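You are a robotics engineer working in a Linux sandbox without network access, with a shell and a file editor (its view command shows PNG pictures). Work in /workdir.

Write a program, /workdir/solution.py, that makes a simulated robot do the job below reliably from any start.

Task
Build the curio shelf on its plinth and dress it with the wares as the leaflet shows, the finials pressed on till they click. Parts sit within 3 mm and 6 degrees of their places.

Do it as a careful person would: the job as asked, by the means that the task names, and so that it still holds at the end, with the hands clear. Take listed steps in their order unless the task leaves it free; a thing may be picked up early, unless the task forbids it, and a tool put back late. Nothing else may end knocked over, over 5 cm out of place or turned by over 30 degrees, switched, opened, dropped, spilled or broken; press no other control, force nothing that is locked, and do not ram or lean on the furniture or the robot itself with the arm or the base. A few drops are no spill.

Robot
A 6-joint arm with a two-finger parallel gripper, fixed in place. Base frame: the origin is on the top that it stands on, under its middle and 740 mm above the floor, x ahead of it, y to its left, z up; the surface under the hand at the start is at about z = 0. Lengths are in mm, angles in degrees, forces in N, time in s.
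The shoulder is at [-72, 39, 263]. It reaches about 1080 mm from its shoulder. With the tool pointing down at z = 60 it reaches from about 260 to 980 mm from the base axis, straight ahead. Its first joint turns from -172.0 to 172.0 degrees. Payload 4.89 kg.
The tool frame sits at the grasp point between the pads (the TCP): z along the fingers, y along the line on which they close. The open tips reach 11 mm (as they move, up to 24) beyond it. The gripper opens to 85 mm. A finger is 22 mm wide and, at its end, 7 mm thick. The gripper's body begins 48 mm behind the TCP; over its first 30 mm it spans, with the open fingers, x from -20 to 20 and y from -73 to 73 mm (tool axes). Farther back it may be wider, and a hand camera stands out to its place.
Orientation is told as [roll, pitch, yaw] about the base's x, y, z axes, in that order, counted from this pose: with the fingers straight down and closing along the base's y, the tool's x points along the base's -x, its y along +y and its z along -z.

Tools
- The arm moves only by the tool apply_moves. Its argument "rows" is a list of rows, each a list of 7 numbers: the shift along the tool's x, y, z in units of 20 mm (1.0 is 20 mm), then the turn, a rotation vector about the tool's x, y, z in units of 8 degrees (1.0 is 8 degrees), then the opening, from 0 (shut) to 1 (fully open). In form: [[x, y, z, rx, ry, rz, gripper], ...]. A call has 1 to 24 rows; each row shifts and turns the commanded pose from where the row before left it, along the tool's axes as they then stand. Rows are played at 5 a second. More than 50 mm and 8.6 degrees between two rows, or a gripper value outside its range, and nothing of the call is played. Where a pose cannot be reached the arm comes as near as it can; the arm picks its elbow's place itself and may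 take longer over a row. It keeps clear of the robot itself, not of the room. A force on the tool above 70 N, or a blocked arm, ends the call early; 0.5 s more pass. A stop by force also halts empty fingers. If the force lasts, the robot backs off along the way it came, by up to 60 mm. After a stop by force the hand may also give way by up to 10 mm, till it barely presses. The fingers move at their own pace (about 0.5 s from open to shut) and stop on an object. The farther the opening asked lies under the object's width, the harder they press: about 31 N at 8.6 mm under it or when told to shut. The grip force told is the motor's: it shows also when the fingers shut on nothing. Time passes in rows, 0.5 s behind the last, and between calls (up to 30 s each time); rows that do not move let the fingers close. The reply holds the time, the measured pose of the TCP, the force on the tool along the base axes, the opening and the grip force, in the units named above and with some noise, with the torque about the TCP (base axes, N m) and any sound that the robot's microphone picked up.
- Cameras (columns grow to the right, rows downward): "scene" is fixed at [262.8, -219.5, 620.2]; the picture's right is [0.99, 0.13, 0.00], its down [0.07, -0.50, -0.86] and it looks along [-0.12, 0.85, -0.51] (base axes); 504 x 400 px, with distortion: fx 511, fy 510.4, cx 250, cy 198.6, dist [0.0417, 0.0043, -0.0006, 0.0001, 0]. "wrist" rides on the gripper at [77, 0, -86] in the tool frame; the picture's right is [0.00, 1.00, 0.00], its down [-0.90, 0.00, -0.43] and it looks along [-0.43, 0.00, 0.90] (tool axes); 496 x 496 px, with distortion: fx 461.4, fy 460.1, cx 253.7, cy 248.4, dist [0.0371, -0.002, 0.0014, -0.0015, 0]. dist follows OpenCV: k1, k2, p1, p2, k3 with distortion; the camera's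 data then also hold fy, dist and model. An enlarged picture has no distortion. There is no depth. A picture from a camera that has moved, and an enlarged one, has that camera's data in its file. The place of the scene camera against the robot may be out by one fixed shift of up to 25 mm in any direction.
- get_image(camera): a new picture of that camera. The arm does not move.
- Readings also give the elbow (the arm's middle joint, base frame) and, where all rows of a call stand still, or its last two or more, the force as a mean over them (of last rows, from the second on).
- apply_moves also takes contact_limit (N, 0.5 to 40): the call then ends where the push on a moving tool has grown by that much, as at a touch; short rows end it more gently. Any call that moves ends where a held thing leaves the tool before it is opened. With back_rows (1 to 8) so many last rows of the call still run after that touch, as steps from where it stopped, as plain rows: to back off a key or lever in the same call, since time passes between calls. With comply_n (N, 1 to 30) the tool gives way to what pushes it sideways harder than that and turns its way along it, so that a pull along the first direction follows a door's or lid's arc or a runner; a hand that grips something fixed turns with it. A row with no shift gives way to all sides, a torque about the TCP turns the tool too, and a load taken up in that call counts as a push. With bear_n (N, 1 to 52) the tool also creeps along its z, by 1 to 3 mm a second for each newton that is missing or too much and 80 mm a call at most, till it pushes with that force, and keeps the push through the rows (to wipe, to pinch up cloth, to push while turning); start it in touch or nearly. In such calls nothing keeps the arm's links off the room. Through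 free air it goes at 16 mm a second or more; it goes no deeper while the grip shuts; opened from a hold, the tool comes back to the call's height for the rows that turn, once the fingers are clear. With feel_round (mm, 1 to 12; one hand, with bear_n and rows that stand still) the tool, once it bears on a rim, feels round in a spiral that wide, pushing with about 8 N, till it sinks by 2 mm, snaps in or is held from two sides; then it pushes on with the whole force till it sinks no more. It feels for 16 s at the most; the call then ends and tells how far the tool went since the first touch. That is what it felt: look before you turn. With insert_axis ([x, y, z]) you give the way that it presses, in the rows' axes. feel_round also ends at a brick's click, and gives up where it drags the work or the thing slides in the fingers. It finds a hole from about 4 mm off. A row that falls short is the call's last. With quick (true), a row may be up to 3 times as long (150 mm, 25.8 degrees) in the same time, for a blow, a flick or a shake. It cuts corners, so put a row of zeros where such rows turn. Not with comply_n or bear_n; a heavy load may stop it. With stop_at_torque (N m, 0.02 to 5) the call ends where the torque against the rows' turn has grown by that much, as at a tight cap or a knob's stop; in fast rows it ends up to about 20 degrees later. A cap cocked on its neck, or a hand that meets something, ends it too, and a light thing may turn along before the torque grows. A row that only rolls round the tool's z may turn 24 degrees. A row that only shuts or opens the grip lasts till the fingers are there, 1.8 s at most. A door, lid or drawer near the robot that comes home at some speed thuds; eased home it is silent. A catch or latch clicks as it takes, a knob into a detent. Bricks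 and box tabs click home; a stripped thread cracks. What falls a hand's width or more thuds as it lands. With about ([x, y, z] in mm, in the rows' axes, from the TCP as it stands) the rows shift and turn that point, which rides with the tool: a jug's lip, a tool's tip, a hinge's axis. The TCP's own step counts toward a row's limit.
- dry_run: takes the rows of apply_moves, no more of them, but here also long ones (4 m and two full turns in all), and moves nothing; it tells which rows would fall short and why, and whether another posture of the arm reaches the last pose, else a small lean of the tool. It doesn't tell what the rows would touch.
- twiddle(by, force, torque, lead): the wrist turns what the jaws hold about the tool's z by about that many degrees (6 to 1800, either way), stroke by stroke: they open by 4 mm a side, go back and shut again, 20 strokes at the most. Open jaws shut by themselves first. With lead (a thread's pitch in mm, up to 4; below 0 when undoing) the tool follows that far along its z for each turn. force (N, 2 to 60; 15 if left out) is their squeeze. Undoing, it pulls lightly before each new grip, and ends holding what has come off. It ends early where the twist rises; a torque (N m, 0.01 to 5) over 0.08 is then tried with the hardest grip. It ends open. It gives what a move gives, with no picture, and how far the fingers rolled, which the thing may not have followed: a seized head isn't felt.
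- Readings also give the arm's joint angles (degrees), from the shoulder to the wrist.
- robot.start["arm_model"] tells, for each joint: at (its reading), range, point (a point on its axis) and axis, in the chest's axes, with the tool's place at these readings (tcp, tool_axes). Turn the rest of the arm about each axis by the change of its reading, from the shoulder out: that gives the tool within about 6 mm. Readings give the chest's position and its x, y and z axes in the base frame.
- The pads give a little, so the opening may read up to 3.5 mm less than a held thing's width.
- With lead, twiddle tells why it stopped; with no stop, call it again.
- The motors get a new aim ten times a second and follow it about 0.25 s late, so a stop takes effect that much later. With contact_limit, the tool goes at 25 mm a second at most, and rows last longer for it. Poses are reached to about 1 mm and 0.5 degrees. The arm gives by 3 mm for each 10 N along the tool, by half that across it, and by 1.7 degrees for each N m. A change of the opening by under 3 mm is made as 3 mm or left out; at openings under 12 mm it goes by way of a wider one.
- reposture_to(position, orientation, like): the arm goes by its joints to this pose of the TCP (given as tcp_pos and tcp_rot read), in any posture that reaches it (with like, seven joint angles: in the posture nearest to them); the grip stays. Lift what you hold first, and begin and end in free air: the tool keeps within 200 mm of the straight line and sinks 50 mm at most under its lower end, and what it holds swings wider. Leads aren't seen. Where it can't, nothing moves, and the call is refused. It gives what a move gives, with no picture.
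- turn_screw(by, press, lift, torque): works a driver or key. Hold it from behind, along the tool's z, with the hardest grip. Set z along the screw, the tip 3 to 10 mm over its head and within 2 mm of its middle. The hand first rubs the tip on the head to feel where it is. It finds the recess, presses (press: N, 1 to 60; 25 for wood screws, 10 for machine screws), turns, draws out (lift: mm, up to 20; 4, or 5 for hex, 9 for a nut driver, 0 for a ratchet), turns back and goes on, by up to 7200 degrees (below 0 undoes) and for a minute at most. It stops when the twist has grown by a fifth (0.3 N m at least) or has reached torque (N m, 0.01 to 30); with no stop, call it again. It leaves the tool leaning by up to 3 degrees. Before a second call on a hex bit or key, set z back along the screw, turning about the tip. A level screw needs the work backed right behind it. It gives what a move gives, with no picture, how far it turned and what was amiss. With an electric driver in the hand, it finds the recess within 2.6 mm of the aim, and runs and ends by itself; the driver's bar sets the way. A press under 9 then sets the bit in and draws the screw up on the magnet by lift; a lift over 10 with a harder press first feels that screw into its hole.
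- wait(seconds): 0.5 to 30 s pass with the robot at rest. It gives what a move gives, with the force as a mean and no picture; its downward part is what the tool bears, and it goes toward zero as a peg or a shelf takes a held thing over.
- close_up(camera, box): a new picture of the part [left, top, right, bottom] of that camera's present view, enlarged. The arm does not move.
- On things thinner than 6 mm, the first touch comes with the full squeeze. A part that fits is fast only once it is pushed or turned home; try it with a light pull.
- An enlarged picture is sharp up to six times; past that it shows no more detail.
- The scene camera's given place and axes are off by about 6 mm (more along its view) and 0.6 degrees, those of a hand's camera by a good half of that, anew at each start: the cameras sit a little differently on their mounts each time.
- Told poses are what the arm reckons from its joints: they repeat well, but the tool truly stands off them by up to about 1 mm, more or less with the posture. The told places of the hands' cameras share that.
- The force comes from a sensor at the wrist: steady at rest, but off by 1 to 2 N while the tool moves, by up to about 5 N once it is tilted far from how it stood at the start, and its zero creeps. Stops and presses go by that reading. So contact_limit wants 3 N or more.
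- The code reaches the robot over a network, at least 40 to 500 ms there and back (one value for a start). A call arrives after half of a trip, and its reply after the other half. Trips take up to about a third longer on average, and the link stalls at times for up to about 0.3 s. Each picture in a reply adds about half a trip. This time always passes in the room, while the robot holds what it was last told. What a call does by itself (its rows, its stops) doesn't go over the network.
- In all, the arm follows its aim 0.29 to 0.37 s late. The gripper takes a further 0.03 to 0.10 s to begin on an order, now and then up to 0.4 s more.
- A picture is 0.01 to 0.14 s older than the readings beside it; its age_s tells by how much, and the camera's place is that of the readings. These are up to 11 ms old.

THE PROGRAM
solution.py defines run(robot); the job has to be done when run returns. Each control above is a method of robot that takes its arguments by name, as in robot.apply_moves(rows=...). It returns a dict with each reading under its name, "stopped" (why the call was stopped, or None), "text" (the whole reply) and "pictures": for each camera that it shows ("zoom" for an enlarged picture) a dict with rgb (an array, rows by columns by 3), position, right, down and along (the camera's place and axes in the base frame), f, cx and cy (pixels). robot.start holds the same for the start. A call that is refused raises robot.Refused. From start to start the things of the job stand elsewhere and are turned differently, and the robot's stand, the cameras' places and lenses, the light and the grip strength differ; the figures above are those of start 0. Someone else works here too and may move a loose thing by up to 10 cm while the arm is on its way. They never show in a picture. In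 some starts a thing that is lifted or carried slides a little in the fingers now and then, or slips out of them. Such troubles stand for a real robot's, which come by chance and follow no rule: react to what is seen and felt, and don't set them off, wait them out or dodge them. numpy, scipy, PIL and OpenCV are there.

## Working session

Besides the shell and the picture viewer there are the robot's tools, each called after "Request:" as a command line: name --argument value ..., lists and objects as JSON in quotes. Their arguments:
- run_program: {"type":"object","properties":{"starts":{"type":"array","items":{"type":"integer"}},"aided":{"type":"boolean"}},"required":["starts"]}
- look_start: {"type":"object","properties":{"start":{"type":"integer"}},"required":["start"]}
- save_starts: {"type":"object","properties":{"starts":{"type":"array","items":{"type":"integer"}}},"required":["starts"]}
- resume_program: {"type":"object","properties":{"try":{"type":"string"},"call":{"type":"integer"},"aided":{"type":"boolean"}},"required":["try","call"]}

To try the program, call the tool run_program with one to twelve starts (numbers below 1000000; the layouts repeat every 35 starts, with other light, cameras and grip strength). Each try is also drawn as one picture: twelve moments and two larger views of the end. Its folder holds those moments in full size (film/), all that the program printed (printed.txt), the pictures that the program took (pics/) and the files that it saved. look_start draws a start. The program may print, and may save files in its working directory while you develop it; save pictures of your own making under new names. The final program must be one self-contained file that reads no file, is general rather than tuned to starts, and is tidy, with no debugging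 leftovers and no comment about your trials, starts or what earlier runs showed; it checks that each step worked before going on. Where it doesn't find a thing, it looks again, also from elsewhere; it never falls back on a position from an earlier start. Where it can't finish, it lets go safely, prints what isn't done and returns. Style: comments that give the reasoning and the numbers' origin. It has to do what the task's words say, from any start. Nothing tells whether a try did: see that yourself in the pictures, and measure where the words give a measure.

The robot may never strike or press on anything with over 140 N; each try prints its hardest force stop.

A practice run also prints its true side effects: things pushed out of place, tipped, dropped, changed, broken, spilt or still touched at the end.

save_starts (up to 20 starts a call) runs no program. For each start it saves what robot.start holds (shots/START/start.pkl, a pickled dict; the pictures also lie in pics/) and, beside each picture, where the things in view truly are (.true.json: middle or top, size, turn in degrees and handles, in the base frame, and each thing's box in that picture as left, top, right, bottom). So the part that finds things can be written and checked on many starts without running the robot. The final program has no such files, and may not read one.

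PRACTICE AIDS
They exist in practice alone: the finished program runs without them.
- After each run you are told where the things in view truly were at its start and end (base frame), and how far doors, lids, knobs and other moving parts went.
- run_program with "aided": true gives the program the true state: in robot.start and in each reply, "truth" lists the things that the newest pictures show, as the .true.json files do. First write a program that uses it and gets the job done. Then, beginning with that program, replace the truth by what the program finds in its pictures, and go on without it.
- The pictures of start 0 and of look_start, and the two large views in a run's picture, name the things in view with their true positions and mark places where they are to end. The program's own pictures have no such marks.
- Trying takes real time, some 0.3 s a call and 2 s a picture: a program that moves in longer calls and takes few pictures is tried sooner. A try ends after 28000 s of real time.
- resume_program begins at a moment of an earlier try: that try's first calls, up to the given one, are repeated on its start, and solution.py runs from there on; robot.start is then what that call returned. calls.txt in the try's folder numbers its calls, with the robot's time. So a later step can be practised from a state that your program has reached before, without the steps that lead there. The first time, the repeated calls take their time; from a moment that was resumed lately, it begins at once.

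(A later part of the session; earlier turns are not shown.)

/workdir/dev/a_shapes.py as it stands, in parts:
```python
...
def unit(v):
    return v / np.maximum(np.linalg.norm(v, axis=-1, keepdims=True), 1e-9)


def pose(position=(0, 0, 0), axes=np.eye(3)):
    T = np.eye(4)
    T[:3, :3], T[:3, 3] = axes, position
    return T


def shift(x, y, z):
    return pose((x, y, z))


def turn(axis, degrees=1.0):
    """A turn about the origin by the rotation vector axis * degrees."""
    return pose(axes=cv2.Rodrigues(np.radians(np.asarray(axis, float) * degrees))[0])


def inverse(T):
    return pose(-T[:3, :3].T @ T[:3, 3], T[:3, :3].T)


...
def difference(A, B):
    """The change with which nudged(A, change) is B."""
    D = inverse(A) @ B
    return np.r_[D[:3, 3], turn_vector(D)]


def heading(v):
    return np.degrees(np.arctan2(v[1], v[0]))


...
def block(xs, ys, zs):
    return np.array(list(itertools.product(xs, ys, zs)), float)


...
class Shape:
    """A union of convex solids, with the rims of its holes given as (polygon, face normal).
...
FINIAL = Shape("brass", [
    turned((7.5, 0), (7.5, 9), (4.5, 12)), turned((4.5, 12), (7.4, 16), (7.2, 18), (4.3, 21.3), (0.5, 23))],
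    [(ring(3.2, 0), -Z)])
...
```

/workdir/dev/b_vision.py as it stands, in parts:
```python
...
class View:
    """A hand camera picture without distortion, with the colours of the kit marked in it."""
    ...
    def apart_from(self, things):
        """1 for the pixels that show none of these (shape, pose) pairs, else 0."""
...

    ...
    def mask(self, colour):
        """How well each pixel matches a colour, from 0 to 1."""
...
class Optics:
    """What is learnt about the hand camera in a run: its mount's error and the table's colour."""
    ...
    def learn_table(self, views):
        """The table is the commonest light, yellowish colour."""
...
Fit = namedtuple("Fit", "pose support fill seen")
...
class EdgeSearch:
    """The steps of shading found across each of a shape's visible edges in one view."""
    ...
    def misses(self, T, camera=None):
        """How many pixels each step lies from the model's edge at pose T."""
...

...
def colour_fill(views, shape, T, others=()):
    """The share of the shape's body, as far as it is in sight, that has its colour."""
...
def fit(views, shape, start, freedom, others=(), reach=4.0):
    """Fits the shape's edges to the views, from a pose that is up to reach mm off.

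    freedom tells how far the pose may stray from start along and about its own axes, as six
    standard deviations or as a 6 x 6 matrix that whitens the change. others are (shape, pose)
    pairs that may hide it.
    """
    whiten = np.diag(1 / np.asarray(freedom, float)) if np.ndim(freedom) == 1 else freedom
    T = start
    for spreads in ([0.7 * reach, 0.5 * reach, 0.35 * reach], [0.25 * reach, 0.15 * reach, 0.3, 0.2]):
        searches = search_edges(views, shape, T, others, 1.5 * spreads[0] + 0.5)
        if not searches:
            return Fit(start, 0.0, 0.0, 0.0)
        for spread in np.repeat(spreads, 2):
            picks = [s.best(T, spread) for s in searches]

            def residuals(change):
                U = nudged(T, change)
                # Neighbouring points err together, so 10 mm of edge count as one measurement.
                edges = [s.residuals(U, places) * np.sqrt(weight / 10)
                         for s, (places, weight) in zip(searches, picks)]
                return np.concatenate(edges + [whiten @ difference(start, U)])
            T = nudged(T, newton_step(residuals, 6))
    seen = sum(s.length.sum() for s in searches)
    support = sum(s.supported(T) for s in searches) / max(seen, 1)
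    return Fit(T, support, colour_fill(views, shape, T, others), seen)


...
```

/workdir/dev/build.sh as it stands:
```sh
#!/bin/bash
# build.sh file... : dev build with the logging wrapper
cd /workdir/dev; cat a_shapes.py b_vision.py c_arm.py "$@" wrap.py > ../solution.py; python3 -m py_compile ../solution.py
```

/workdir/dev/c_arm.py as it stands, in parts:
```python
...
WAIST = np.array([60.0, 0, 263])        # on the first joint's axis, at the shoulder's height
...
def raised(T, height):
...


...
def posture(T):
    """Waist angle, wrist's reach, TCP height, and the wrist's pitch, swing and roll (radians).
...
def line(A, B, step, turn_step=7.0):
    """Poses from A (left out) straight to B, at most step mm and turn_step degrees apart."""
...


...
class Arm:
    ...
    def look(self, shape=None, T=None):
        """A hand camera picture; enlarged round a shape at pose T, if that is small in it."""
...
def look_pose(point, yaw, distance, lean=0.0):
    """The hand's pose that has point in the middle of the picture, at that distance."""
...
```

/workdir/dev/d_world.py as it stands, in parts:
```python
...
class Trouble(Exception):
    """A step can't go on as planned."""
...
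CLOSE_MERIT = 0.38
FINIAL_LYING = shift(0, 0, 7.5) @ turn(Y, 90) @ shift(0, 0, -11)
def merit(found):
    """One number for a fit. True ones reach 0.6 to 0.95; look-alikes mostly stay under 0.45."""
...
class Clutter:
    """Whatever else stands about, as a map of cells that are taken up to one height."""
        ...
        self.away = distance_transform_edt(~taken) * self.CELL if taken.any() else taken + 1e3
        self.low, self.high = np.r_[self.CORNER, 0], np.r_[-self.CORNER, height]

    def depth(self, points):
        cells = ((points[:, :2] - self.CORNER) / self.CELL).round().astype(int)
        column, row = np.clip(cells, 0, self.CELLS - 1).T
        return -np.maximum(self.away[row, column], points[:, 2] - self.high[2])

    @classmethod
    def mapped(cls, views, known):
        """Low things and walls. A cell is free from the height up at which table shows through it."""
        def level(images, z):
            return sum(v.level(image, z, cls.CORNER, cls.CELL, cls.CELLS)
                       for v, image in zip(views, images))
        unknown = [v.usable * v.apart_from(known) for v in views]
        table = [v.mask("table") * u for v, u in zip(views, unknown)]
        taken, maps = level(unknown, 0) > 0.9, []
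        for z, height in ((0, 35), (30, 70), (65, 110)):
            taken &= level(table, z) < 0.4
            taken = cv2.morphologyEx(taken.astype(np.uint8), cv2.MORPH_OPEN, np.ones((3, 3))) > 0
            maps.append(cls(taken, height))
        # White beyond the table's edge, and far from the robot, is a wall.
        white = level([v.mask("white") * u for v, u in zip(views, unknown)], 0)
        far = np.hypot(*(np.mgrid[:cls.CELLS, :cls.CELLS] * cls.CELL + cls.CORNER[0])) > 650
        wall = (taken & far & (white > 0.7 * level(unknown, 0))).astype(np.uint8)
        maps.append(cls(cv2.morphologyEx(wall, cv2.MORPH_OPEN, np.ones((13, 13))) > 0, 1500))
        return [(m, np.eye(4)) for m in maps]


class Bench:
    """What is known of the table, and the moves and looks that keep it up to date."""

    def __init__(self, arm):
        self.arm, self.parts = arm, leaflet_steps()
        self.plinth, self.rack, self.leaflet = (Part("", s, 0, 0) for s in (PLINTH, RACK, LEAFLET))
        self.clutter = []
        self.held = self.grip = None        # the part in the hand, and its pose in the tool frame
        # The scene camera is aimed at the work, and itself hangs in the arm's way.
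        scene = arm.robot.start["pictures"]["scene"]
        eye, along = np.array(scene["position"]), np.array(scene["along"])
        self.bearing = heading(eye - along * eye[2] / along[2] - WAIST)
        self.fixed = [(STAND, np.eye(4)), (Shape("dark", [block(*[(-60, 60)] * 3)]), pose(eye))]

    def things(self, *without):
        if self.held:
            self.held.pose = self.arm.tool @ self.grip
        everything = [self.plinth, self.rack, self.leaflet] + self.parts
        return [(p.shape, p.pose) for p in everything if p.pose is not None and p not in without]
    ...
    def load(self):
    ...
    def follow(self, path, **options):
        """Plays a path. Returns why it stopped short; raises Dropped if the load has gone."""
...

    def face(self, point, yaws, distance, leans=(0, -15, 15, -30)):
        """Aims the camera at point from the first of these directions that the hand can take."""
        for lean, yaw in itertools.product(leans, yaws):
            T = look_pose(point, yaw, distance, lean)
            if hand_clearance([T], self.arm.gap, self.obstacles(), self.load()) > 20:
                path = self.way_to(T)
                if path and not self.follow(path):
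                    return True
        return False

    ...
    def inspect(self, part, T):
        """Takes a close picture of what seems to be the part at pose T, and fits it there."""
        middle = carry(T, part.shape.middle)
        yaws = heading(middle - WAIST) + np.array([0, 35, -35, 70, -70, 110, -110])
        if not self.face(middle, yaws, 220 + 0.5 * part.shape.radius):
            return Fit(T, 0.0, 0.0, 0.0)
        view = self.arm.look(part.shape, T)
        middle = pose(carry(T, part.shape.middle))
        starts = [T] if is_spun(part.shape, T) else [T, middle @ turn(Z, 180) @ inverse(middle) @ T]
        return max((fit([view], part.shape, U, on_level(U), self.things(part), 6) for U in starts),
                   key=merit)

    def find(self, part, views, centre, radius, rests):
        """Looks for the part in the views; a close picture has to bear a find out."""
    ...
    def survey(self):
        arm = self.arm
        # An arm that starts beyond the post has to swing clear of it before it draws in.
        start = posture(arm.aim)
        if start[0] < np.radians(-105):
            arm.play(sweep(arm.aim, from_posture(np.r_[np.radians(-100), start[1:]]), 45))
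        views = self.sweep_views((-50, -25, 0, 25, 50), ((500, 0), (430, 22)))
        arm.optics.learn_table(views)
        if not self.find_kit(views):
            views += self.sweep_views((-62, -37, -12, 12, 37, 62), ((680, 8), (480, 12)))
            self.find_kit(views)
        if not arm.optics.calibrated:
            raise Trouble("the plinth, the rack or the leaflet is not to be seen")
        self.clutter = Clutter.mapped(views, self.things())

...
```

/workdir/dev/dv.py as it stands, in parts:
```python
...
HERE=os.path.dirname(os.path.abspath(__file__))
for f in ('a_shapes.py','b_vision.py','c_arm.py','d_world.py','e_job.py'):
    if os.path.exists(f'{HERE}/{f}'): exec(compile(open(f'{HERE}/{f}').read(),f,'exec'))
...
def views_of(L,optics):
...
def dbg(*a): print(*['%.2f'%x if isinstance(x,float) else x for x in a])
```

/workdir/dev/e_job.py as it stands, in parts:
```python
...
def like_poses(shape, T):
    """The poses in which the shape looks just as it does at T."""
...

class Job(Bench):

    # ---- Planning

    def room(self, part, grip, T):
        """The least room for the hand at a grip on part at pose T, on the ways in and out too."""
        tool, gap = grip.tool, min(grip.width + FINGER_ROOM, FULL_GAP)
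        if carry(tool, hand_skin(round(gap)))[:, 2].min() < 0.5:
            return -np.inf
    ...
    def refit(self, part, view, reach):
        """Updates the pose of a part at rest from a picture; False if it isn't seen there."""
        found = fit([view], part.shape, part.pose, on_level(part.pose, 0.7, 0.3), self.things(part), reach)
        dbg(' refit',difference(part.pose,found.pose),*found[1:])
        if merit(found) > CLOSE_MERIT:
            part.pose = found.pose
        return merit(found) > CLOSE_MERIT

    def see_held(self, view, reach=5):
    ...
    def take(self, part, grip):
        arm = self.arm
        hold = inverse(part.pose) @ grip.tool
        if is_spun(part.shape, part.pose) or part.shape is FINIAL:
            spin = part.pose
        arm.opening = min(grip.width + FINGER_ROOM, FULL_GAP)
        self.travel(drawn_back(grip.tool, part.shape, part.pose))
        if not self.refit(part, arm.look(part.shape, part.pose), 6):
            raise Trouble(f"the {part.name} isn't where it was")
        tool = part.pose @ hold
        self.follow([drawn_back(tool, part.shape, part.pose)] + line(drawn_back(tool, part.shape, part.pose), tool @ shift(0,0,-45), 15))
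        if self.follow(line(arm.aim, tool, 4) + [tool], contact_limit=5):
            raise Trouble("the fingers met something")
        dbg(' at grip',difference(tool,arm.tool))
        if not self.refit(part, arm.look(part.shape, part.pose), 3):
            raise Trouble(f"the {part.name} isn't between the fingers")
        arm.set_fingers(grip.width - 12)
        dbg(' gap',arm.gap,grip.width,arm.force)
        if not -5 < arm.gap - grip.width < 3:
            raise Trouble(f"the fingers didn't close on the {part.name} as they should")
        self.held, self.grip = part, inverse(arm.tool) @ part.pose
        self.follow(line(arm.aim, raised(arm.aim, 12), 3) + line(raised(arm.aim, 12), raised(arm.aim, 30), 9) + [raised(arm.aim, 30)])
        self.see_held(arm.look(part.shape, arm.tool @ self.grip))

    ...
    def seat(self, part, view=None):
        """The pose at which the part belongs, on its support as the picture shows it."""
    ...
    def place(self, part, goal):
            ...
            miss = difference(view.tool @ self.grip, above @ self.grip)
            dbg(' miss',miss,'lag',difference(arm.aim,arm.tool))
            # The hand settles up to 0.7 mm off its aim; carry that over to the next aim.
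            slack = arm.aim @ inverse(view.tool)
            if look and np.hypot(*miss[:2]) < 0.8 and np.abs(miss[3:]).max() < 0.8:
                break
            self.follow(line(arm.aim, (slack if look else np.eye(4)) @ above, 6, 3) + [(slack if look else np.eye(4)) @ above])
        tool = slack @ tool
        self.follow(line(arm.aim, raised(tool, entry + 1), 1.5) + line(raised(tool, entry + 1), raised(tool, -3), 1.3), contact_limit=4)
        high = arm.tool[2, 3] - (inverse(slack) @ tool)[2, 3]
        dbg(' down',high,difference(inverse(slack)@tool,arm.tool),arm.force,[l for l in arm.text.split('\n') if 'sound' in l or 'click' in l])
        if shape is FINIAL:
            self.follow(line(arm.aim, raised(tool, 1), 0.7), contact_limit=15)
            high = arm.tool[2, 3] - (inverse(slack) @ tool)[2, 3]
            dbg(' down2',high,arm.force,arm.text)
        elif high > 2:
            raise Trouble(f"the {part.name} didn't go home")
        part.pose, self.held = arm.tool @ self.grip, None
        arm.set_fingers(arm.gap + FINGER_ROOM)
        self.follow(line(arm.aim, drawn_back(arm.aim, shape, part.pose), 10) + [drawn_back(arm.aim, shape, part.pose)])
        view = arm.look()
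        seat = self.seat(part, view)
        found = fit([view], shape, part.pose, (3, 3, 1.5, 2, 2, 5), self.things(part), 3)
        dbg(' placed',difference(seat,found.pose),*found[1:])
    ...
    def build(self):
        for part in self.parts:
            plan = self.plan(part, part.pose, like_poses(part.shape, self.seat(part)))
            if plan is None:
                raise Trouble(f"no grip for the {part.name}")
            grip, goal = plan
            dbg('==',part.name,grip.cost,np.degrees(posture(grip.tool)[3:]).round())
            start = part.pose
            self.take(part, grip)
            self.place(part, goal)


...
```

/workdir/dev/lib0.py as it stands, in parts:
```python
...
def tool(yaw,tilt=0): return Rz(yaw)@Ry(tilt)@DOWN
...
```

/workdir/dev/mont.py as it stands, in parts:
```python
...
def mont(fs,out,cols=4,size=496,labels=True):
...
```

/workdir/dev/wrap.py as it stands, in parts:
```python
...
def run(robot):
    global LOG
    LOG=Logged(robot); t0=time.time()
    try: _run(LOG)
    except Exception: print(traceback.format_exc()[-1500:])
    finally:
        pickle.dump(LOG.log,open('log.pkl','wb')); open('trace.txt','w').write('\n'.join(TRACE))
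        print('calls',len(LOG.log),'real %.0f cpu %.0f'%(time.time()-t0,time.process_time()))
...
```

View /workdir/v/a.png

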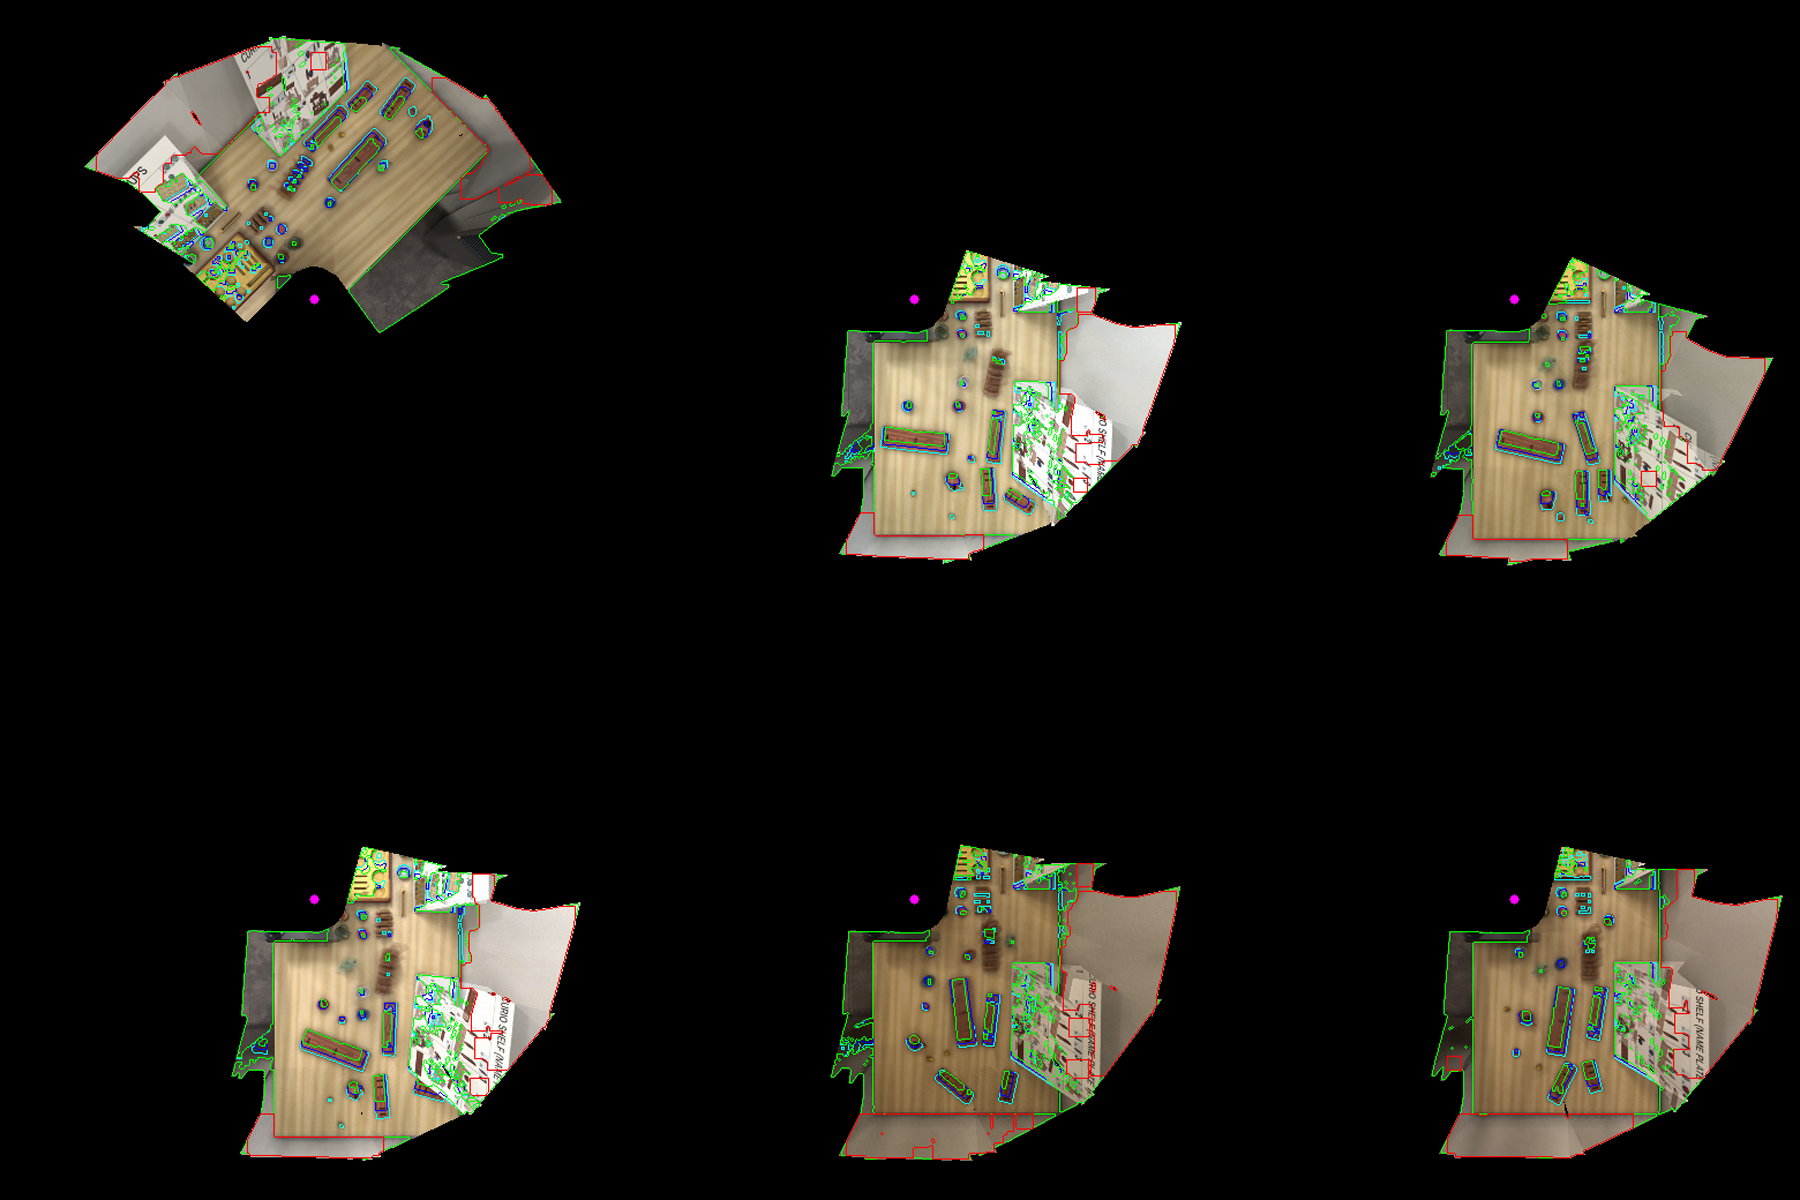

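```bash
cd /workdir/dev; ls ../runs/009_start0/pics | head -14; python3 - <<'E'
from dv import *
import glob
fs=sorted(glob.glob('../runs/009_start0/pics/*.png'))
f2=sorted(glob.glob('../runs/009_start1/pics/*.png'))
mont(fs[2:13]+f2[3:4]+['../shots/%d/pics/000_scene.png'%i for i in (3,4,5,7,8,9)],'../v/a.png',6,330)
E
```

```text
000_scene.json
000_scene.png
000_wrist.json
000_wrist.png
001_wrist.json
001_wrist.png
005_wrist.json
005_wrist.png
007_wrist.json
007_wrist.png
009_wrist.json
009_wrist.png
012_wrist.json
012_wrist.png
```

View /workdir/v/a.png

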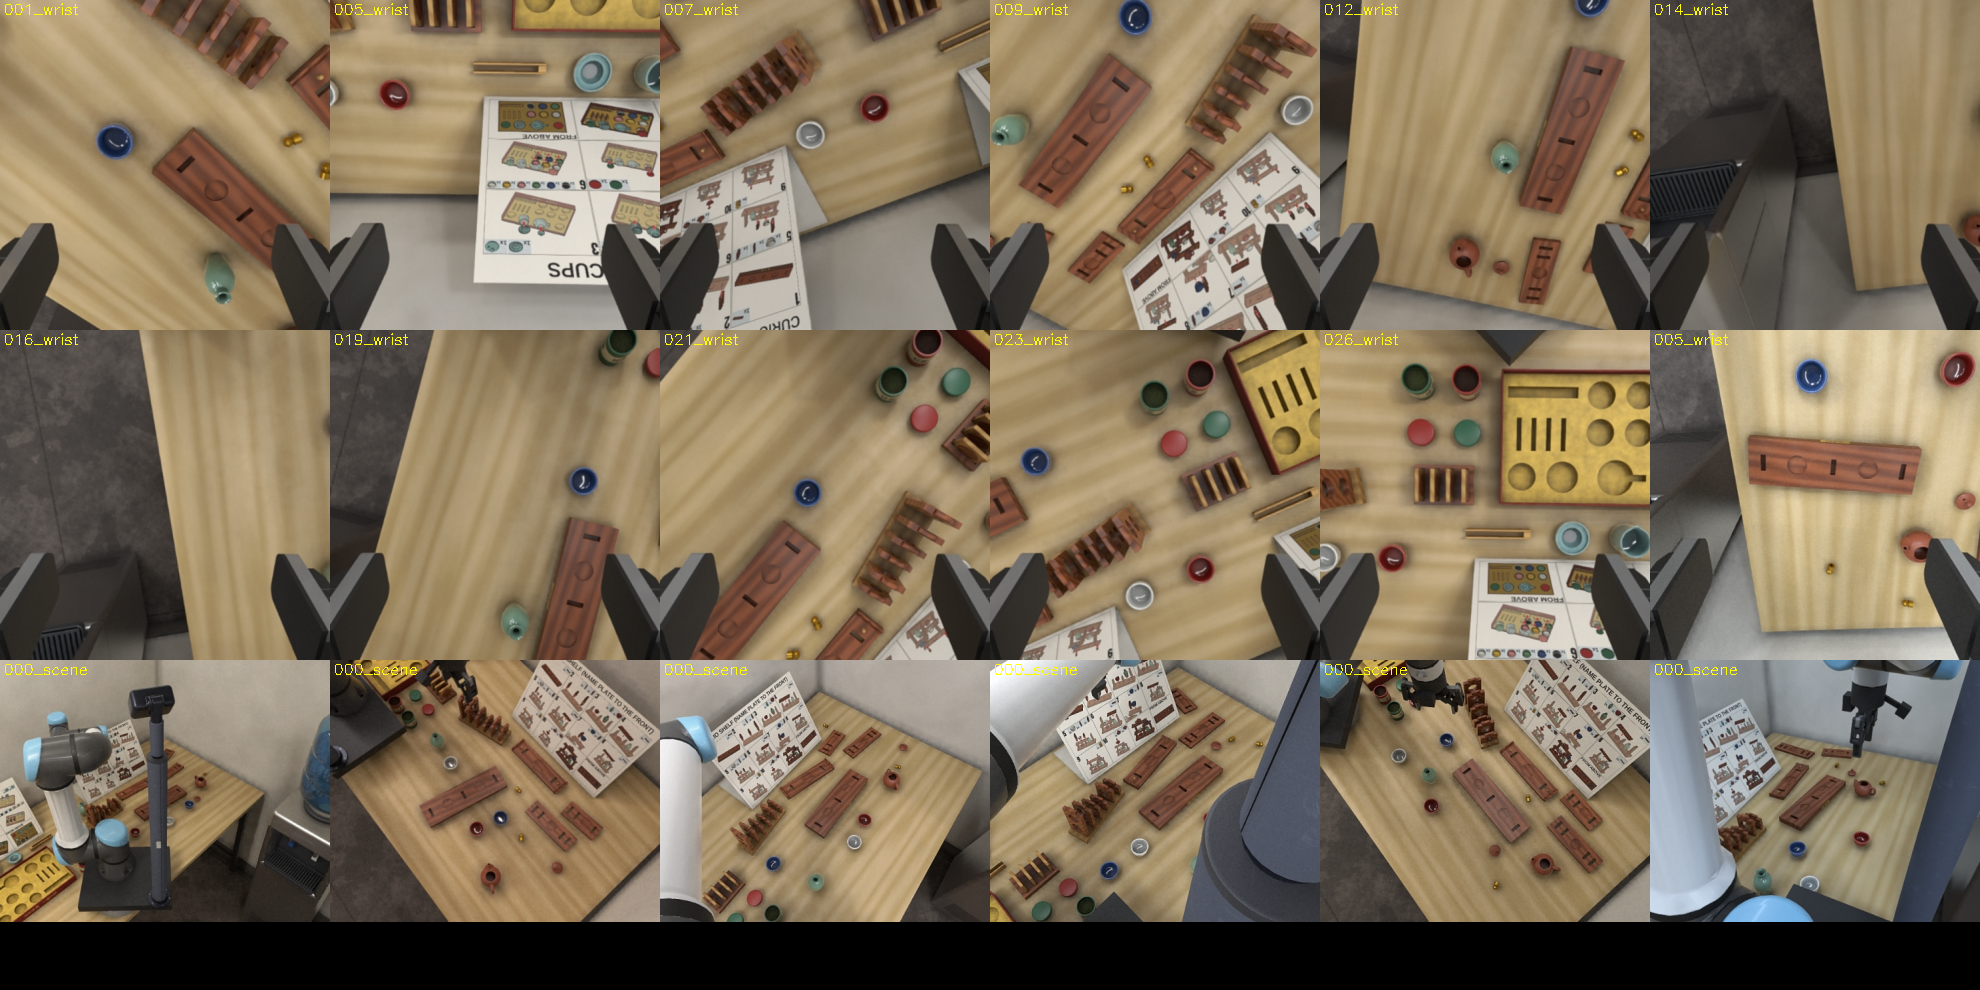

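```bash
cd /workdir/dev; python3 - <<'E'
s=open('d_world.py').read()
a=s.index('    @classmethod\n    def mapped'); b=s.index('class Bench:')
s=s[:a]+'''    @classmethod
    def level(cls, views, images, z):
        return sum(v.level(image, z, cls.CORNER, cls.CELL, cls.CELLS) for v, image in zip(views, images))

    @classmethod
    def table_outline(cls, views):
        """The corners of the rectangle round the table top."""
        table = cls.level(views, [v.mask("table") for v in views], 0) > 0.6
        table = cv2.morphologyEx(table.astype(np.uint8), cv2.MORPH_OPEN, np.ones((7, 7)))
        outline = max(cv2.findContours(table, cv2.RETR_EXTERNAL, cv2.CHAIN_APPROX_SIMPLE)[0],
                      key=cv2.contourArea)
        return cv2.boxPoints(cv2.minAreaRect(outline)) * cls.CELL + cls.CORNER

    @classmethod
    def mapped(cls, views, known, outline):
        """Maps of unknown things. A cell is free from the height up at which table shows through it."""
        unknown = [v.usable * v.apart_from(known) for v in views]
        table = [v.mask("table") * u for v, u in zip(views, unknown)]
        on_table = cv2.fillConvexPoly(np.zeros((cls.CELLS,) * 2, np.uint8),
                                      ((outline - cls.CORNER) / cls.CELL).astype(np.int32), 1)
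        taken = (cls.level(views, unknown, 0) > 0.9) & (cv2.erode(on_table, np.ones((7, 7))) > 0)
        maps = []
        for z, height in ((0, 35), (30, 70), (65, 110)):
            taken &= cls.level(views, table, z) < 0.4
            taken = cv2.morphologyEx(taken.astype(np.uint8), cv2.MORPH_OPEN, np.ones((3, 3))) > 0
            maps.append((cls(taken, height), np.eye(4)))
        return maps


def walls(outline):
    """The robot stands at a free corner of the table; walls run along the edges far from it."""
    wall = Shape("white", [block((0, 300), (-1500, 1500), (0, 1500))])
    for a, b in zip(outline, np.roll(outline, -1, axis=0)):
        foot = a - unit(b - a) * (a @ unit(b - a))
        if np.linalg.norm(foot) > 550:
            yield wall, shift(*foot, 0) @ turn(Z, heading(foot))


'''+s[b:]
s=s.replace('''    def face(self, point, yaws, distance, leans=(0, -15, 15, -30)):
        """Aims the camera at point from the first of these directions that the hand can take."""
        for lean, yaw in itertools.product(leans, yaws):
            T = look_pose(point, yaw, distance, lean)
''','''    def face(self, point, yaws, distance, leans=(0, -15, 15, -30, 30)):
        """Aims the camera at point from the first of these directions that the hand can take."""
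        for further, lean, yaw in itertools.product((0, 80), leans, yaws):
            T = look_pose(point, yaw, distance + further, lean)
''')
s=s.replace("np.array([0, 35, -35, 70, -70, 110, -110])","np.array([0, 35, -35, 70, -70, 110, -110, 150, -150])")
s=s.replace('''        arm.optics.learn_table(views)
''','''        arm.optics.learn_table(views)
        self.outline = Clutter.table_outline(views)
        self.fixed += walls(self.outline)
        dbg('table',self.outline.round().tolist(),[T[:2,3].round().tolist() for s,T in self.fixed[2:]])
''')
s=s.replace("Clutter.mapped(views, self.things())","Clutter.mapped(views, self.things(), self.outline)")
s=s.replace("        self.clutter = []\n","        self.clutter, self.outline = [], None\n")
open('d_world.py','w').write(s)
E
cat > t13.py <<'E'
from dv import *
for run in sys.argv[1:]:
    L=load(run); op=Optics(); V=list(views_of(L,op).values())[1:11]; op.learn_table(V)
    t=time.time(); o=Clutter.table_outline(V); print(run,o.round().tolist(),[T[:2,3].round().tolist() for s,T in walls(o)],round(time.time()-t,1))
E
python3 t13.py 009_start0 009_start1 009_start2 009_start6 011_start24 012_start27
```

```text
009_start0 [[-560.0, 415.0], [10.0, -155.0], [815.0, 650.0], [245.0, 1220.0]] [[733.0, 733.0], [-488.0, 488.0]] 0.3
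009_start1 [[-120.0, -1020.0], [680.0, -1020.0], [680.0, 100.0], [-120.0, 100.0]] [[0.0, -1020.0], [680.0, 0.0]] 0.2
009_start2 [[-120.0, -1035.0], [685.0, -1035.0], [685.0, 100.0], [-120.0, 100.0]] [[0.0, -1035.0], [685.0, 0.0]] 0.2
009_start6 [[-120.0, -1025.0], [685.0, -1025.0], [685.0, 105.0], [-120.0, 105.0]] [[0.0, -1025.0], [685.0, 0.0]] 0.2
011_start24 [[-115.0, -925.0], [685.0, -925.0], [685.0, 205.0], [-115.0, 205.0]] [[0.0, -925.0], [685.0, 0.0]] 0.3
012_start27 [[-115.0, -925.0], [685.0, -925.0], [685.0, 195.0], [-115.0, 195.0]] [[0.0, -925.0], [685.0, 0.0]] 0.3
```

```bash
cd /workdir/dev; ./build.sh d_world.py e_job.py
```

```text
(no output)
```

Request:
run_program --starts '[27]' --aided true

```text
start 27: the program ran to its end; ended at 135 s after 58 calls; force stops 0; side effects: none; picture: runs/013_start27/film.png
truly, at the start (base frame, mm): shelf plinth middle [262.0, -525.0, 11.0], turned -99.0 degrees; medium upright middle [385.0, -234.0, 48.0], turned -90.0 degrees; medium upright middle [385.0, -298.0, 48.0], turned -90.0 degrees; tallest upright middle [385.0, -170.0, 73.0], turned -90.0 degrees; short upright middle [385.0, -330.0, 38.0], turned -90.0 degrees; tall upright middle [385.0, -202.0, 63.0], turned -90.0 degrees; short upright middle [385.0, -266.0, 38.0], turned -90.0 degrees; long shelf board middle [268.0, -797.0, 5.0], turned -117.0 degrees; short shelf board middle [397.0, -766.0, 5.0], turned -75.0 degrees; top shelf board middle [420.0, -492.0, 9.0], turned 81.0 degrees; show cup middle [262.0, -281.0, 14.0], turned -155.0 degrees; bud vase middle [176.0, -310.0, 40.0], turned -88.0 degrees; show teapot middle [117.0, -515.0, 25.0], turned 141.0 degrees; show teapot lid middle [70.0, -665.0,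 14.0], turned 131.0 degrees; brass finial middle [166.0, -728.0, 8.0], turned -130.0 degrees; brass finial middle [31.0, -476.0, 8.0], turned 16.0 degrees
truly, at the end (base frame, mm): shelf plinth middle [262.0, -525.0, 11.0], turned -99.0 degrees; medium upright middle [385.0, -234.0, 48.0], turned -90.0 degrees; medium upright middle [385.0, -298.0, 48.0], turned -90.0 degrees; tallest upright middle [385.0, -170.0, 73.0], turned -90.0 degrees; short upright middle [385.0, -330.0, 38.0], turned -90.0 degrees; tall upright middle [385.0, -202.0, 63.0], turned -90.0 degrees; short upright middle [385.0, -266.0, 38.0], turned -90.0 degrees; long shelf board middle [268.0, -797.0, 5.0], turned -117.0 degrees; short shelf board middle [397.0, -766.0, 5.0], turned -75.0 degrees; top shelf board middle [420.0, -492.0, 9.0], turned 81.0 degrees; show cup middle [262.0, -281.0, 14.0], turned -155.0 degrees; bud vase middle [176.0, -310.0, 40.0], turned -88.0 degrees; show teapot middle [117.0, -515.0, 25.0], turned 141.0 degrees; show teapot lid middle [70.0, -665.0, 14.0], turned 131.0 degrees; brass finial middle [166.0, -728.0, 8.0], turned -130.0 degrees; brass finial middle [31.0, -476.0, 8.0], turned 16.0 degrees
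Traceback (most recent call last):
  File "solution.py", line 1470, in run
    try: _run(LOG)
         ~~~~^^^^^
  File "solution.py", line 1451, in run
    job.build()
    ~~~~~~~~~^^
  File "solution.py", line 1444, in build
    self.take(part, grip)
    ~~~~~~~~~^^^^^^^^^^^^
  File "solution.py", line 1317, in take
    raise Trouble(f"the {part.name} isn't between the fingers")
<run_path>.Trouble: the left medium upright isn't between the fingers

calls 59 real 66 cpu 31
```

```bash
cd /workdir; tail -n 22 runs/013_start27/trace.txt; cd dev; cat > last.py <<'E'
"""last.py run [n or list of call numbers]: montage of pictures"""
import sys,glob,os
from mont import mont
d=glob.glob(f'/workdir/runs/{sys.argv[1]}*')[-1]
fs=sorted(glob.glob(d+'/pics/*.png'),key=lambda f:(int(os.path.basename(f).split('_')[0]),f))
a=sys.argv[2] if len(sys.argv)>2 else '4'
if ':' in a:
    lo,hi=map(int,a.split(':')); fs=[f for f in fs if lo<=int(os.path.basename(f).split('_')[0])<=hi]
else: fs=fs[-int(a):]
mont(fs,'/workdir/v/a.png',min(len(fs),4 if len(fs)<9 else 6),400 if len(fs)<9 else 300)
E
python3 last.py 013 3
```

```text
[21] table [[-115.0, -925.0], [685.0, -925.0], [685.0, 195.0], [-115.0, 195.0]] [[0.0, -925.0], [685.0, 0.0]]
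[21] find wood [0.81, 0.44, 0.43]
[21] find print [0.87, 0.48, 0.45]
[21] find wood [0.74, 0.42, 0.36]
[30] mount [-2.08 -0.31  0.05 -0.06  0.24  0.15] plate 0.99970233 6.788969e-05 4 offset [-0.36  0.97 -0.15]
[32] find top board [ 419. -489.] 0.85 close [ 419.03 -489.24    0.3 ] 80.81 0.95 0.9552004 1084.66
[34] find long board [ 267. -794.] 0.92 close [ 267.39 -793.89   -0.03] -116.80 0.85 0.96802044 1021.06
[36] find short board [ 396. -764.] 0.97 close [ 395.95 -763.9    -0.32] -74.87 0.97 0.944282 734.31
[38] find teapot [ 111. -509.] 0.64 close [ 111.47 -508.34    0.4 ] 141.36 0.80 0.9620259 442.24
[40] find vase [ 175. -309.] 0.70 close [ 176.16 -306.92   -0.27] -5.35 0.44 0.9229162 199.75
[42] find red cup [467. -93.] 0.73 close [466.19 -93.57   0.3 ] 10.69 0.96 0.9320516 314.12
[45] find white cup [  88. -235.] 0.92 close [  88.15 -236.13    0.52] -3.91 0.91 1.0 280.64
[47] find blue cup [ 262. -279.] 0.75 close [ 262.39 -277.4     0.17] 3.60 0.78 0.93560547 313.75
[49] find lid [  69. -663.] 0.71 close [  69.55 -662.91    0.14] -8.34 0.87 0.9803603 133.76
[51] find left finial [  19. -476.] 0.94 close [  19.65 -476.3     7.68] 49.20 0.93 1.0 73.73
[53] find right finial [ 160. -732.] 0.83 close [ 173.47 -716.68    7.46] -139.82 0.91 0.9870139 104.47
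[53] == left medium upright 0 [ 0. 90. 35.]
[55]  refit [-0.67 -0.57 -0.29 -0.01  0.05 -0.13] 0.96 0.99986064 176.77
[57]  at grip [ 0.73  0.48 -0.74  0.07  0.02 -0.09]
[58]  refit [0. 0. 0. 0. 0. 0.] 0.00 0.00 0.00
```

View /workdir/v/a.png

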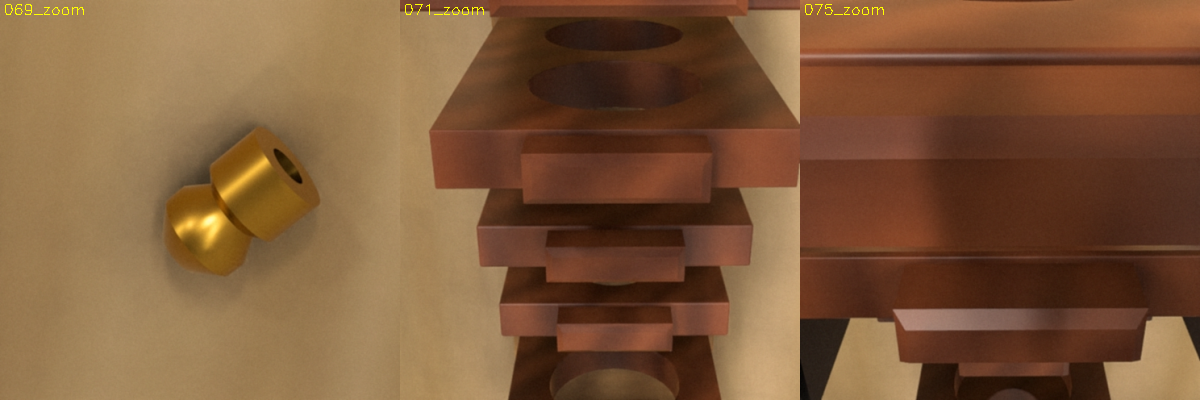

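```bash
cd /workdir/dev; python3 - <<'E'
s=open('e_job.py').read()
s=s.replace('''        if merit(found) > CLOSE_MERIT:
            part.pose = found.pose
        return merit(found) > CLOSE_MERIT
''','''        if merit(found) > CLOSE_MERIT:
            part.pose = found.pose
        return merit(found) > CLOSE_MERIT or found.seen < 40
''')
open('e_job.py','w').write(s)
E
./build.sh d_world.py e_job.py
```

```text
(no output)
```

Request:
run_program --starts '[27]' --aided true

```text
start 27: the program ran to its end; ended at 147 s after 68 calls; force stops 0; side effects: cs up a is still touched; picture: runs/014_start27/film.png
truly, at the start (base frame, mm): shelf plinth middle [262.0, -525.0, 11.0], turned -99.0 degrees; medium upright middle [385.0, -234.0, 48.0], turned -90.0 degrees; medium upright middle [385.0, -298.0, 48.0], turned -90.0 degrees; tallest upright middle [385.0, -170.0, 73.0], turned -90.0 degrees; short upright middle [385.0, -330.0, 38.0], turned -90.0 degrees; tall upright middle [385.0, -202.0, 63.0], turned -90.0 degrees; short upright middle [385.0, -266.0, 38.0], turned -90.0 degrees; long shelf board middle [268.0, -797.0, 5.0], turned -117.0 degrees; short shelf board middle [397.0, -766.0, 5.0], turned -75.0 degrees; top shelf board middle [420.0, -492.0, 9.0], turned 81.0 degrees; show cup middle [262.0, -281.0, 14.0], turned -155.0 degrees; bud vase middle [176.0, -310.0, 40.0], turned -88.0 degrees; show teapot middle [117.0, -515.0, 25.0], turned 141.0 degrees; show teapot lid middle [70.0, -665.0, 14.0], turned 131.0 degrees; brass finial middle [166.0, -728.0, 8.0], turned -130.0 degrees; brass finial middle [31.0, -476.0, 8.0], turned 16.0 degrees
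truly, at the end (base frame, mm): shelf plinth middle [262.0, -525.0, 11.0], turned -99.0 degrees; medium upright middle [281.0, -408.0, 61.0], turned -99.0 degrees; medium upright middle [385.0, -298.0, 48.0], turned -90.0 degrees; tallest upright middle [385.0, -170.0, 73.0], turned -90.0 degrees; short upright middle [385.0, -330.0, 38.0], turned -90.0 degrees; tall upright middle [385.0, -202.0, 63.0], turned -90.0 degrees; short upright middle [385.0, -266.0, 38.0], turned -90.0 degrees; long shelf board middle [268.0, -797.0, 5.0], turned -117.0 degrees; top shelf board middle [420.0, -492.0, 9.0], turned 81.0 degrees; show cup middle [262.0, -281.0, 14.0], turned -155.0 degrees; bud vase middle [104.0, -341.0, 40.0], turned -91.0 degrees; show teapot middle [117.0, -515.0, 25.0], turned 141.0 degrees; show teapot lid middle [70.0, -665.0, 14.0], turned 131.0 degrees; brass finial middle [166.0, -728.0, 8.0], turned -130.0 degrees; brass finial middle [31.0, -476.0, 8.0], turned 16.0 degrees; upright holder middle [385.0, -250.0, 9.0], turned -90.0 degrees
Traceback (most recent call last):
  File "solution.py", line 1470, in run
    try: _run(LOG)
         ~~~~^^^^^
  File "solution.py", line 1451, in run
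    job.build()
    ~~~~~~~~~^^
  File "solution.py", line 1445, in build
    self.place(part, goal)
    ~~~~~~~~~~^^^^^^^^^^^^
  File "solution.py", line 1403, in place
    raise Trouble(f"the {part.name} didn't go home")
<run_path>.Trouble: the left medium upright didn't go home

calls 69 real 72 cpu 31
```

```bash
cd /workdir; cat > dev/tr.sh <<'E'
#!/bin/bash
# tr.sh run [n]
tail -n ${2:-30} $(ls -d /workdir/runs/$1* | tail -1)/trace.txt | cut -c1-220
E
chmod +x dev/tr.sh; dev/tr.sh 014 15; cd dev; python3 last.py 014 4
```

```text
[57]  at grip [-0.19  0.41 -1.62 -0.04 -0.07 -0.16]
[58]  refit [0. 0. 0. 0. 0. 0.] 0.00 0.00 0.00
[59]  gap 58.10 58 [-0.9  0.4  1.1]
[61]  held [-1.78  0.63  0.62 -0.08  1.39 -0.15] 0.78 0.9927327 157.68
[63]  held [ 1.02 -0.41 -0.9  -0.33  0.09 -0.02] 0.61 1.0 327.41
[63]  shelf [ 0.68 -0.2  -0.37  0.   -0.03 -0.05] 0.88 0.9943508 498.15
[63]  miss [  0.5    0.85 -11.92   0.36  -0.28   0.21] lag [ 0.27 -0.31 -0.95  0.12  0.08  0.23]
[65]  held [ 1.23  0.06  0.53 -0.   -1.64  0.05] 0.69 1.0 327.46
[65]  shelf [ 0.42  0.14 -0.33 -0.   -0.01  0.01] 0.78 1.0 433.78
[65]  miss [-0.43  0.4  -0.29  0.03  1.71  0.19] lag [ 0.34 -0.28 -0.17  0.14 -0.1   0.19]
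[67]  held [-0.11 -0.11  0.07 -0.11  0.04  0.16] 0.69 1.0 325.35
[67]  shelf [-0.2   0.03  0.12 -0.    0.    0.02] 0.83 1.0 430.26
[67]  miss [ 0.62 -0.4  -1.1  -0.02 -0.49  0.01] lag [ 0.49  0.24 -0.94 -0.04  0.39  0.39]
[68] stop stopped in row 6: the force on the tool changed by as much as was asked; the commanded pos [ 280.24 -405.73   86.65] [ 0.   0.2 -0.1]
[68]  down 10.02 [ -0.69   0.61 -10.01   0.15  -0.2    0.  ] [ 0.   0.2 -0.1] []
```

View /workdir/v/a.png

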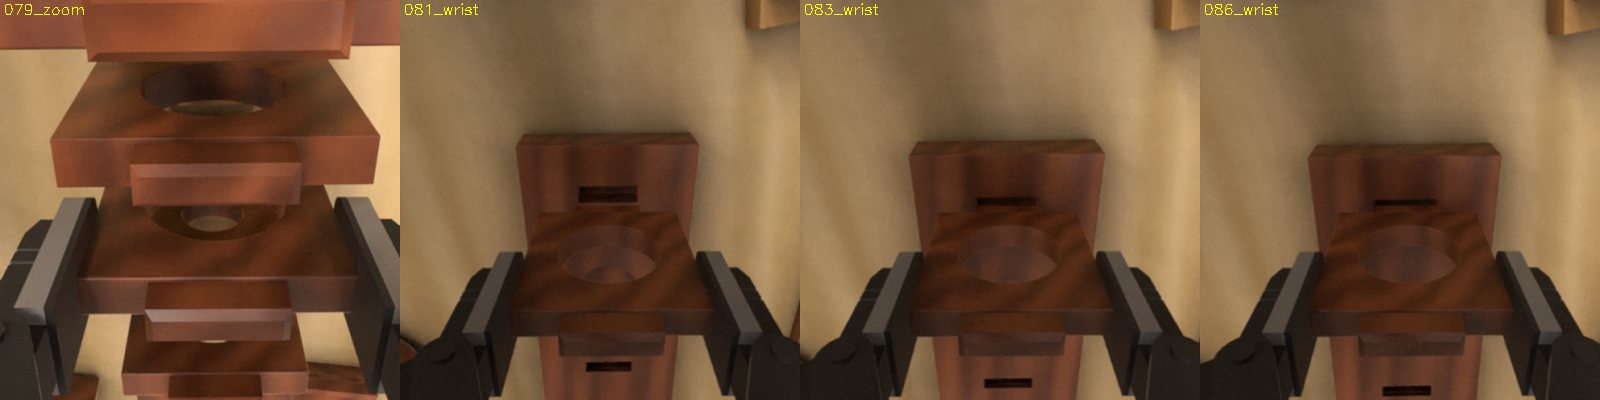

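```bash
cd /workdir/dev; python3 - <<'E'
s=open('b_vision.py').read()
s=s.replace('''    return Fit(T, support, colour_fill(views, shape, T, others), seen)
''','''    dbgfit(views,shape,start,whiten,others,reach,T)
    return Fit(T, support, colour_fill(views, shape, T, others), seen)
''')
open('b_vision.py','w').write(s)
s=open('wrap.py').read()
s=s.replace("open('trace.txt','w')","pickle.dump(FITS,open('fits.pkl','wb')); open('trace.txt','w')")
s+='''FITS=[]
def dbgname(shape):
    return next((k for k,v in globals().items() if v is shape),None) or (shape.solids,shape.rims)
def dbgfit(views,shape,start,whiten,others,reach,T):
    if len(views)<3: FITS.append(dict(call=len(LOG.log)-1,calls=[v.call for v in views],shape=dbgname(shape),start=start,whiten=whiten,others=[(dbgname(s),U) for s,U in others],reach=reach,T=T,mount=views[0].optics.mount_error,table=views[0].optics.table))
_init=View.__init__
def _view_init(s,*a): _init(s,*a); s.call=len(LOG.log)-1
View.__init__=_view_init
'''
open('wrap.py','w').write(s)
s=open('dv.py').read()
s+='''
def dbgfit(*a): pass
def rundir(run):
    import glob
    return glob.glob(f'/workdir/runs/{run}*')[-1]
class Replay:
    def __init__(s,run):
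        s.d=rundir(run); s.L=load(os.path.basename(s.d)); s.F=pickle.load(open(s.d+'/fits.pkl','rb')); s.op=Optics(); s.op.calibrated=True; s.V={}
        s.op.mount_error=s.F[-1]['mount']; s.op.table=s.F[-1]['table']
    def view(s,i):
        if i not in s.V:
            gap=next(r['finger_gap'] for n,kw,r in s.L[i::-1] if 'finger_gap' in r)
            s.V[i]=View(next(iter(s.L[i][2]['pictures'].values())),gap,s.op)
        return s.V[i]
    @staticmethod
    def shape(n): return globals()[n] if isinstance(n,str) else Shape('wood',*n)
    def fits(s,lo,hi=None):
        return [dict(f,name=f['shape'] if isinstance(f['shape'],str) else 'frame',shape=s.shape(f['shape']),others=[(s.shape(n),U) for n,U in f['others']],views=[s.view(i) for i in f['calls']]) for f in s.F if lo<=f['call']<=(hi or lo)]
def draw(view,shape,T,others,k=3,gain=1.0,crop=30):
    im=cv2.resize(view.rgb[...,::-1].copy(),None,fx=k,fy=k,interpolation=cv2.INTER_CUBIC); im=np.clip(im*gain,0,255).astype(np.uint8)
    s=EdgeSearch(view,shape,T,others,1.0)
    if len(s.points):
        ok=((np.abs(s.misses(T))<np.maximum(0.6*s.scale,1.3)[:,None])&(s.strength>0)).any(1); px=(s.pixels+.5)*k-.5
        for p,o in zip(px,ok): cv2.circle(im,(int(p[0]*8),int(p[1]*8)),10,(0,255,0) if o else (255,0,255),-1,cv2.LINE_AA,3)
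        m=(px.min(0)+px.max(0))/2; h=(px.max(0)-px.min(0)).max()/2+crop*k
        x0,y0=np.maximum(m-h,0).astype(int); im=im[y0:int(m[1]+h),x0:int(m[0]+h)]
    return im
'''
open('dv.py','w').write(s)
open('ov.py','w').write('''"""ov.py run lo hi [name filter] : overlays of logged fits"""
from dv import *
R=Replay(sys.argv[1]); ims=[]
for f in R.fits(int(sys.argv[2]),int(sys.argv[3])):
    if len(sys.argv)>4 and f['name'] not in sys.argv[4:]: continue
    for v in f['views']:
        im=draw(v,f['shape'],f['T'],f['others'],gain=1.5); im=cv2.resize(im,None,fx=600/max(im.shape),fy=600/max(im.shape),interpolation=cv2.INTER_AREA)
        cv2.putText(im,'%d %s'%(f['call'],f['name']),(3,20),0,.7,(0,255,255),2); ims.append(im)
mont(ims,'../v/a.png',min(len(ims),3 if len(ims)<7 else 4),600 if len(ims)<7 else 450)
''')
s=open('e_job.py').read()
s=s.replace('''        self.follow(line(arm.aim, raised(tool, entry + 1), 1.5) + line(raised(tool, entry + 1), raised(tool, -3), 1.3), contact_limit=4)
        high = arm.tool[2, 3] - (inverse(slack) @ tool)[2, 3]
        dbg(' down',high,difference(inverse(slack)@tool,arm.tool),arm.force,[l for l in arm.text.split('\\n') if 'sound' in l or 'click' in l])
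''','''        for dx, dy in ((0,0),(1.5,0),(-1.5,0),(0,1.5),(0,-1.5),(3,0),(-3,0)):
            aside = tool @ shift(dx, dy, 0)
            self.follow(line(arm.aim, raised(aside, entry + 3), 3) + line(raised(aside, entry + 3), raised(aside, -4), 1.5), contact_limit=8)
            high = arm.tool[2, 3] - (inverse(slack) @ tool)[2, 3]
            dbg(' down',high,difference(inverse(slack)@tool,arm.tool),arm.force,[l for l in arm.text.split('\\n') if 'sound' in l or 'click' in l])
            if high < (6 if shape is FINIAL else 2.5): break
            self.follow(line(arm.aim, raised(aside, entry + 3), 2))
''')
s=s.replace("        elif high > 2:","        elif high > 2.5:")
s=s.replace('''            plan = self.plan(part, part.pose''','''            self.find(part, [], part.pose, 0, []) if 0 else None
            plan = self.plan(part, part.pose''')
s=s.replace('''        if not self.refit(part, arm.look(part.shape, part.pose), 6):
            raise Trouble(f"the {part.name} isn't where it was")
''','''        if not self.refit(part, arm.look(part.shape, part.pose), 6):
            raise Moved(f"the {part.name} isn't where it was")
''')
s=s.replace('''            self.find(part, [], part.pose, 0, []) if 0 else None
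            plan = self.plan(part, part.pose, like_poses(part.shape, self.seat(part)))
            if plan is None:
                raise Trouble(f"no grip for the {part.name}")
            grip, goal = plan
            dbg('==',part.name,grip.cost,np.degrees(posture(grip.tool)[3:]).round())
            start = part.pose
            self.take(part, grip)
            self.place(part, goal)
''','''            for attempt in range(3):
                plan = self.plan(part, part.pose, like_poses(part.shape, self.seat(part)))
                if plan is None:
                    raise Trouble(f"no grip for the {part.name}")
                grip, goal = plan
                dbg('==',part.name,grip.cost,np.degrees(posture(grip.tool)[3:]).round())
                try:
                    self.take(part, grip)
                    break
                except Moved:
                    centre = part.pose[:3, 3]
                    self.face(centre, heading(centre - WAIST) + np.array([0, 40, -40]), 450)
                    self.find(part, [self.arm.look()], centre, 130, [FINIAL_LYING if part.shape is FINIAL else np.eye(4)])
            self.place(part, goal)
''')
s=s.replace("class Job(Bench):","class Moved(Trouble): pass\n\n\nclass Job(Bench):")
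open('e_job.py','w').write(s)
E
./build.sh d_world.py e_job.py
```

```text
(no output)
```

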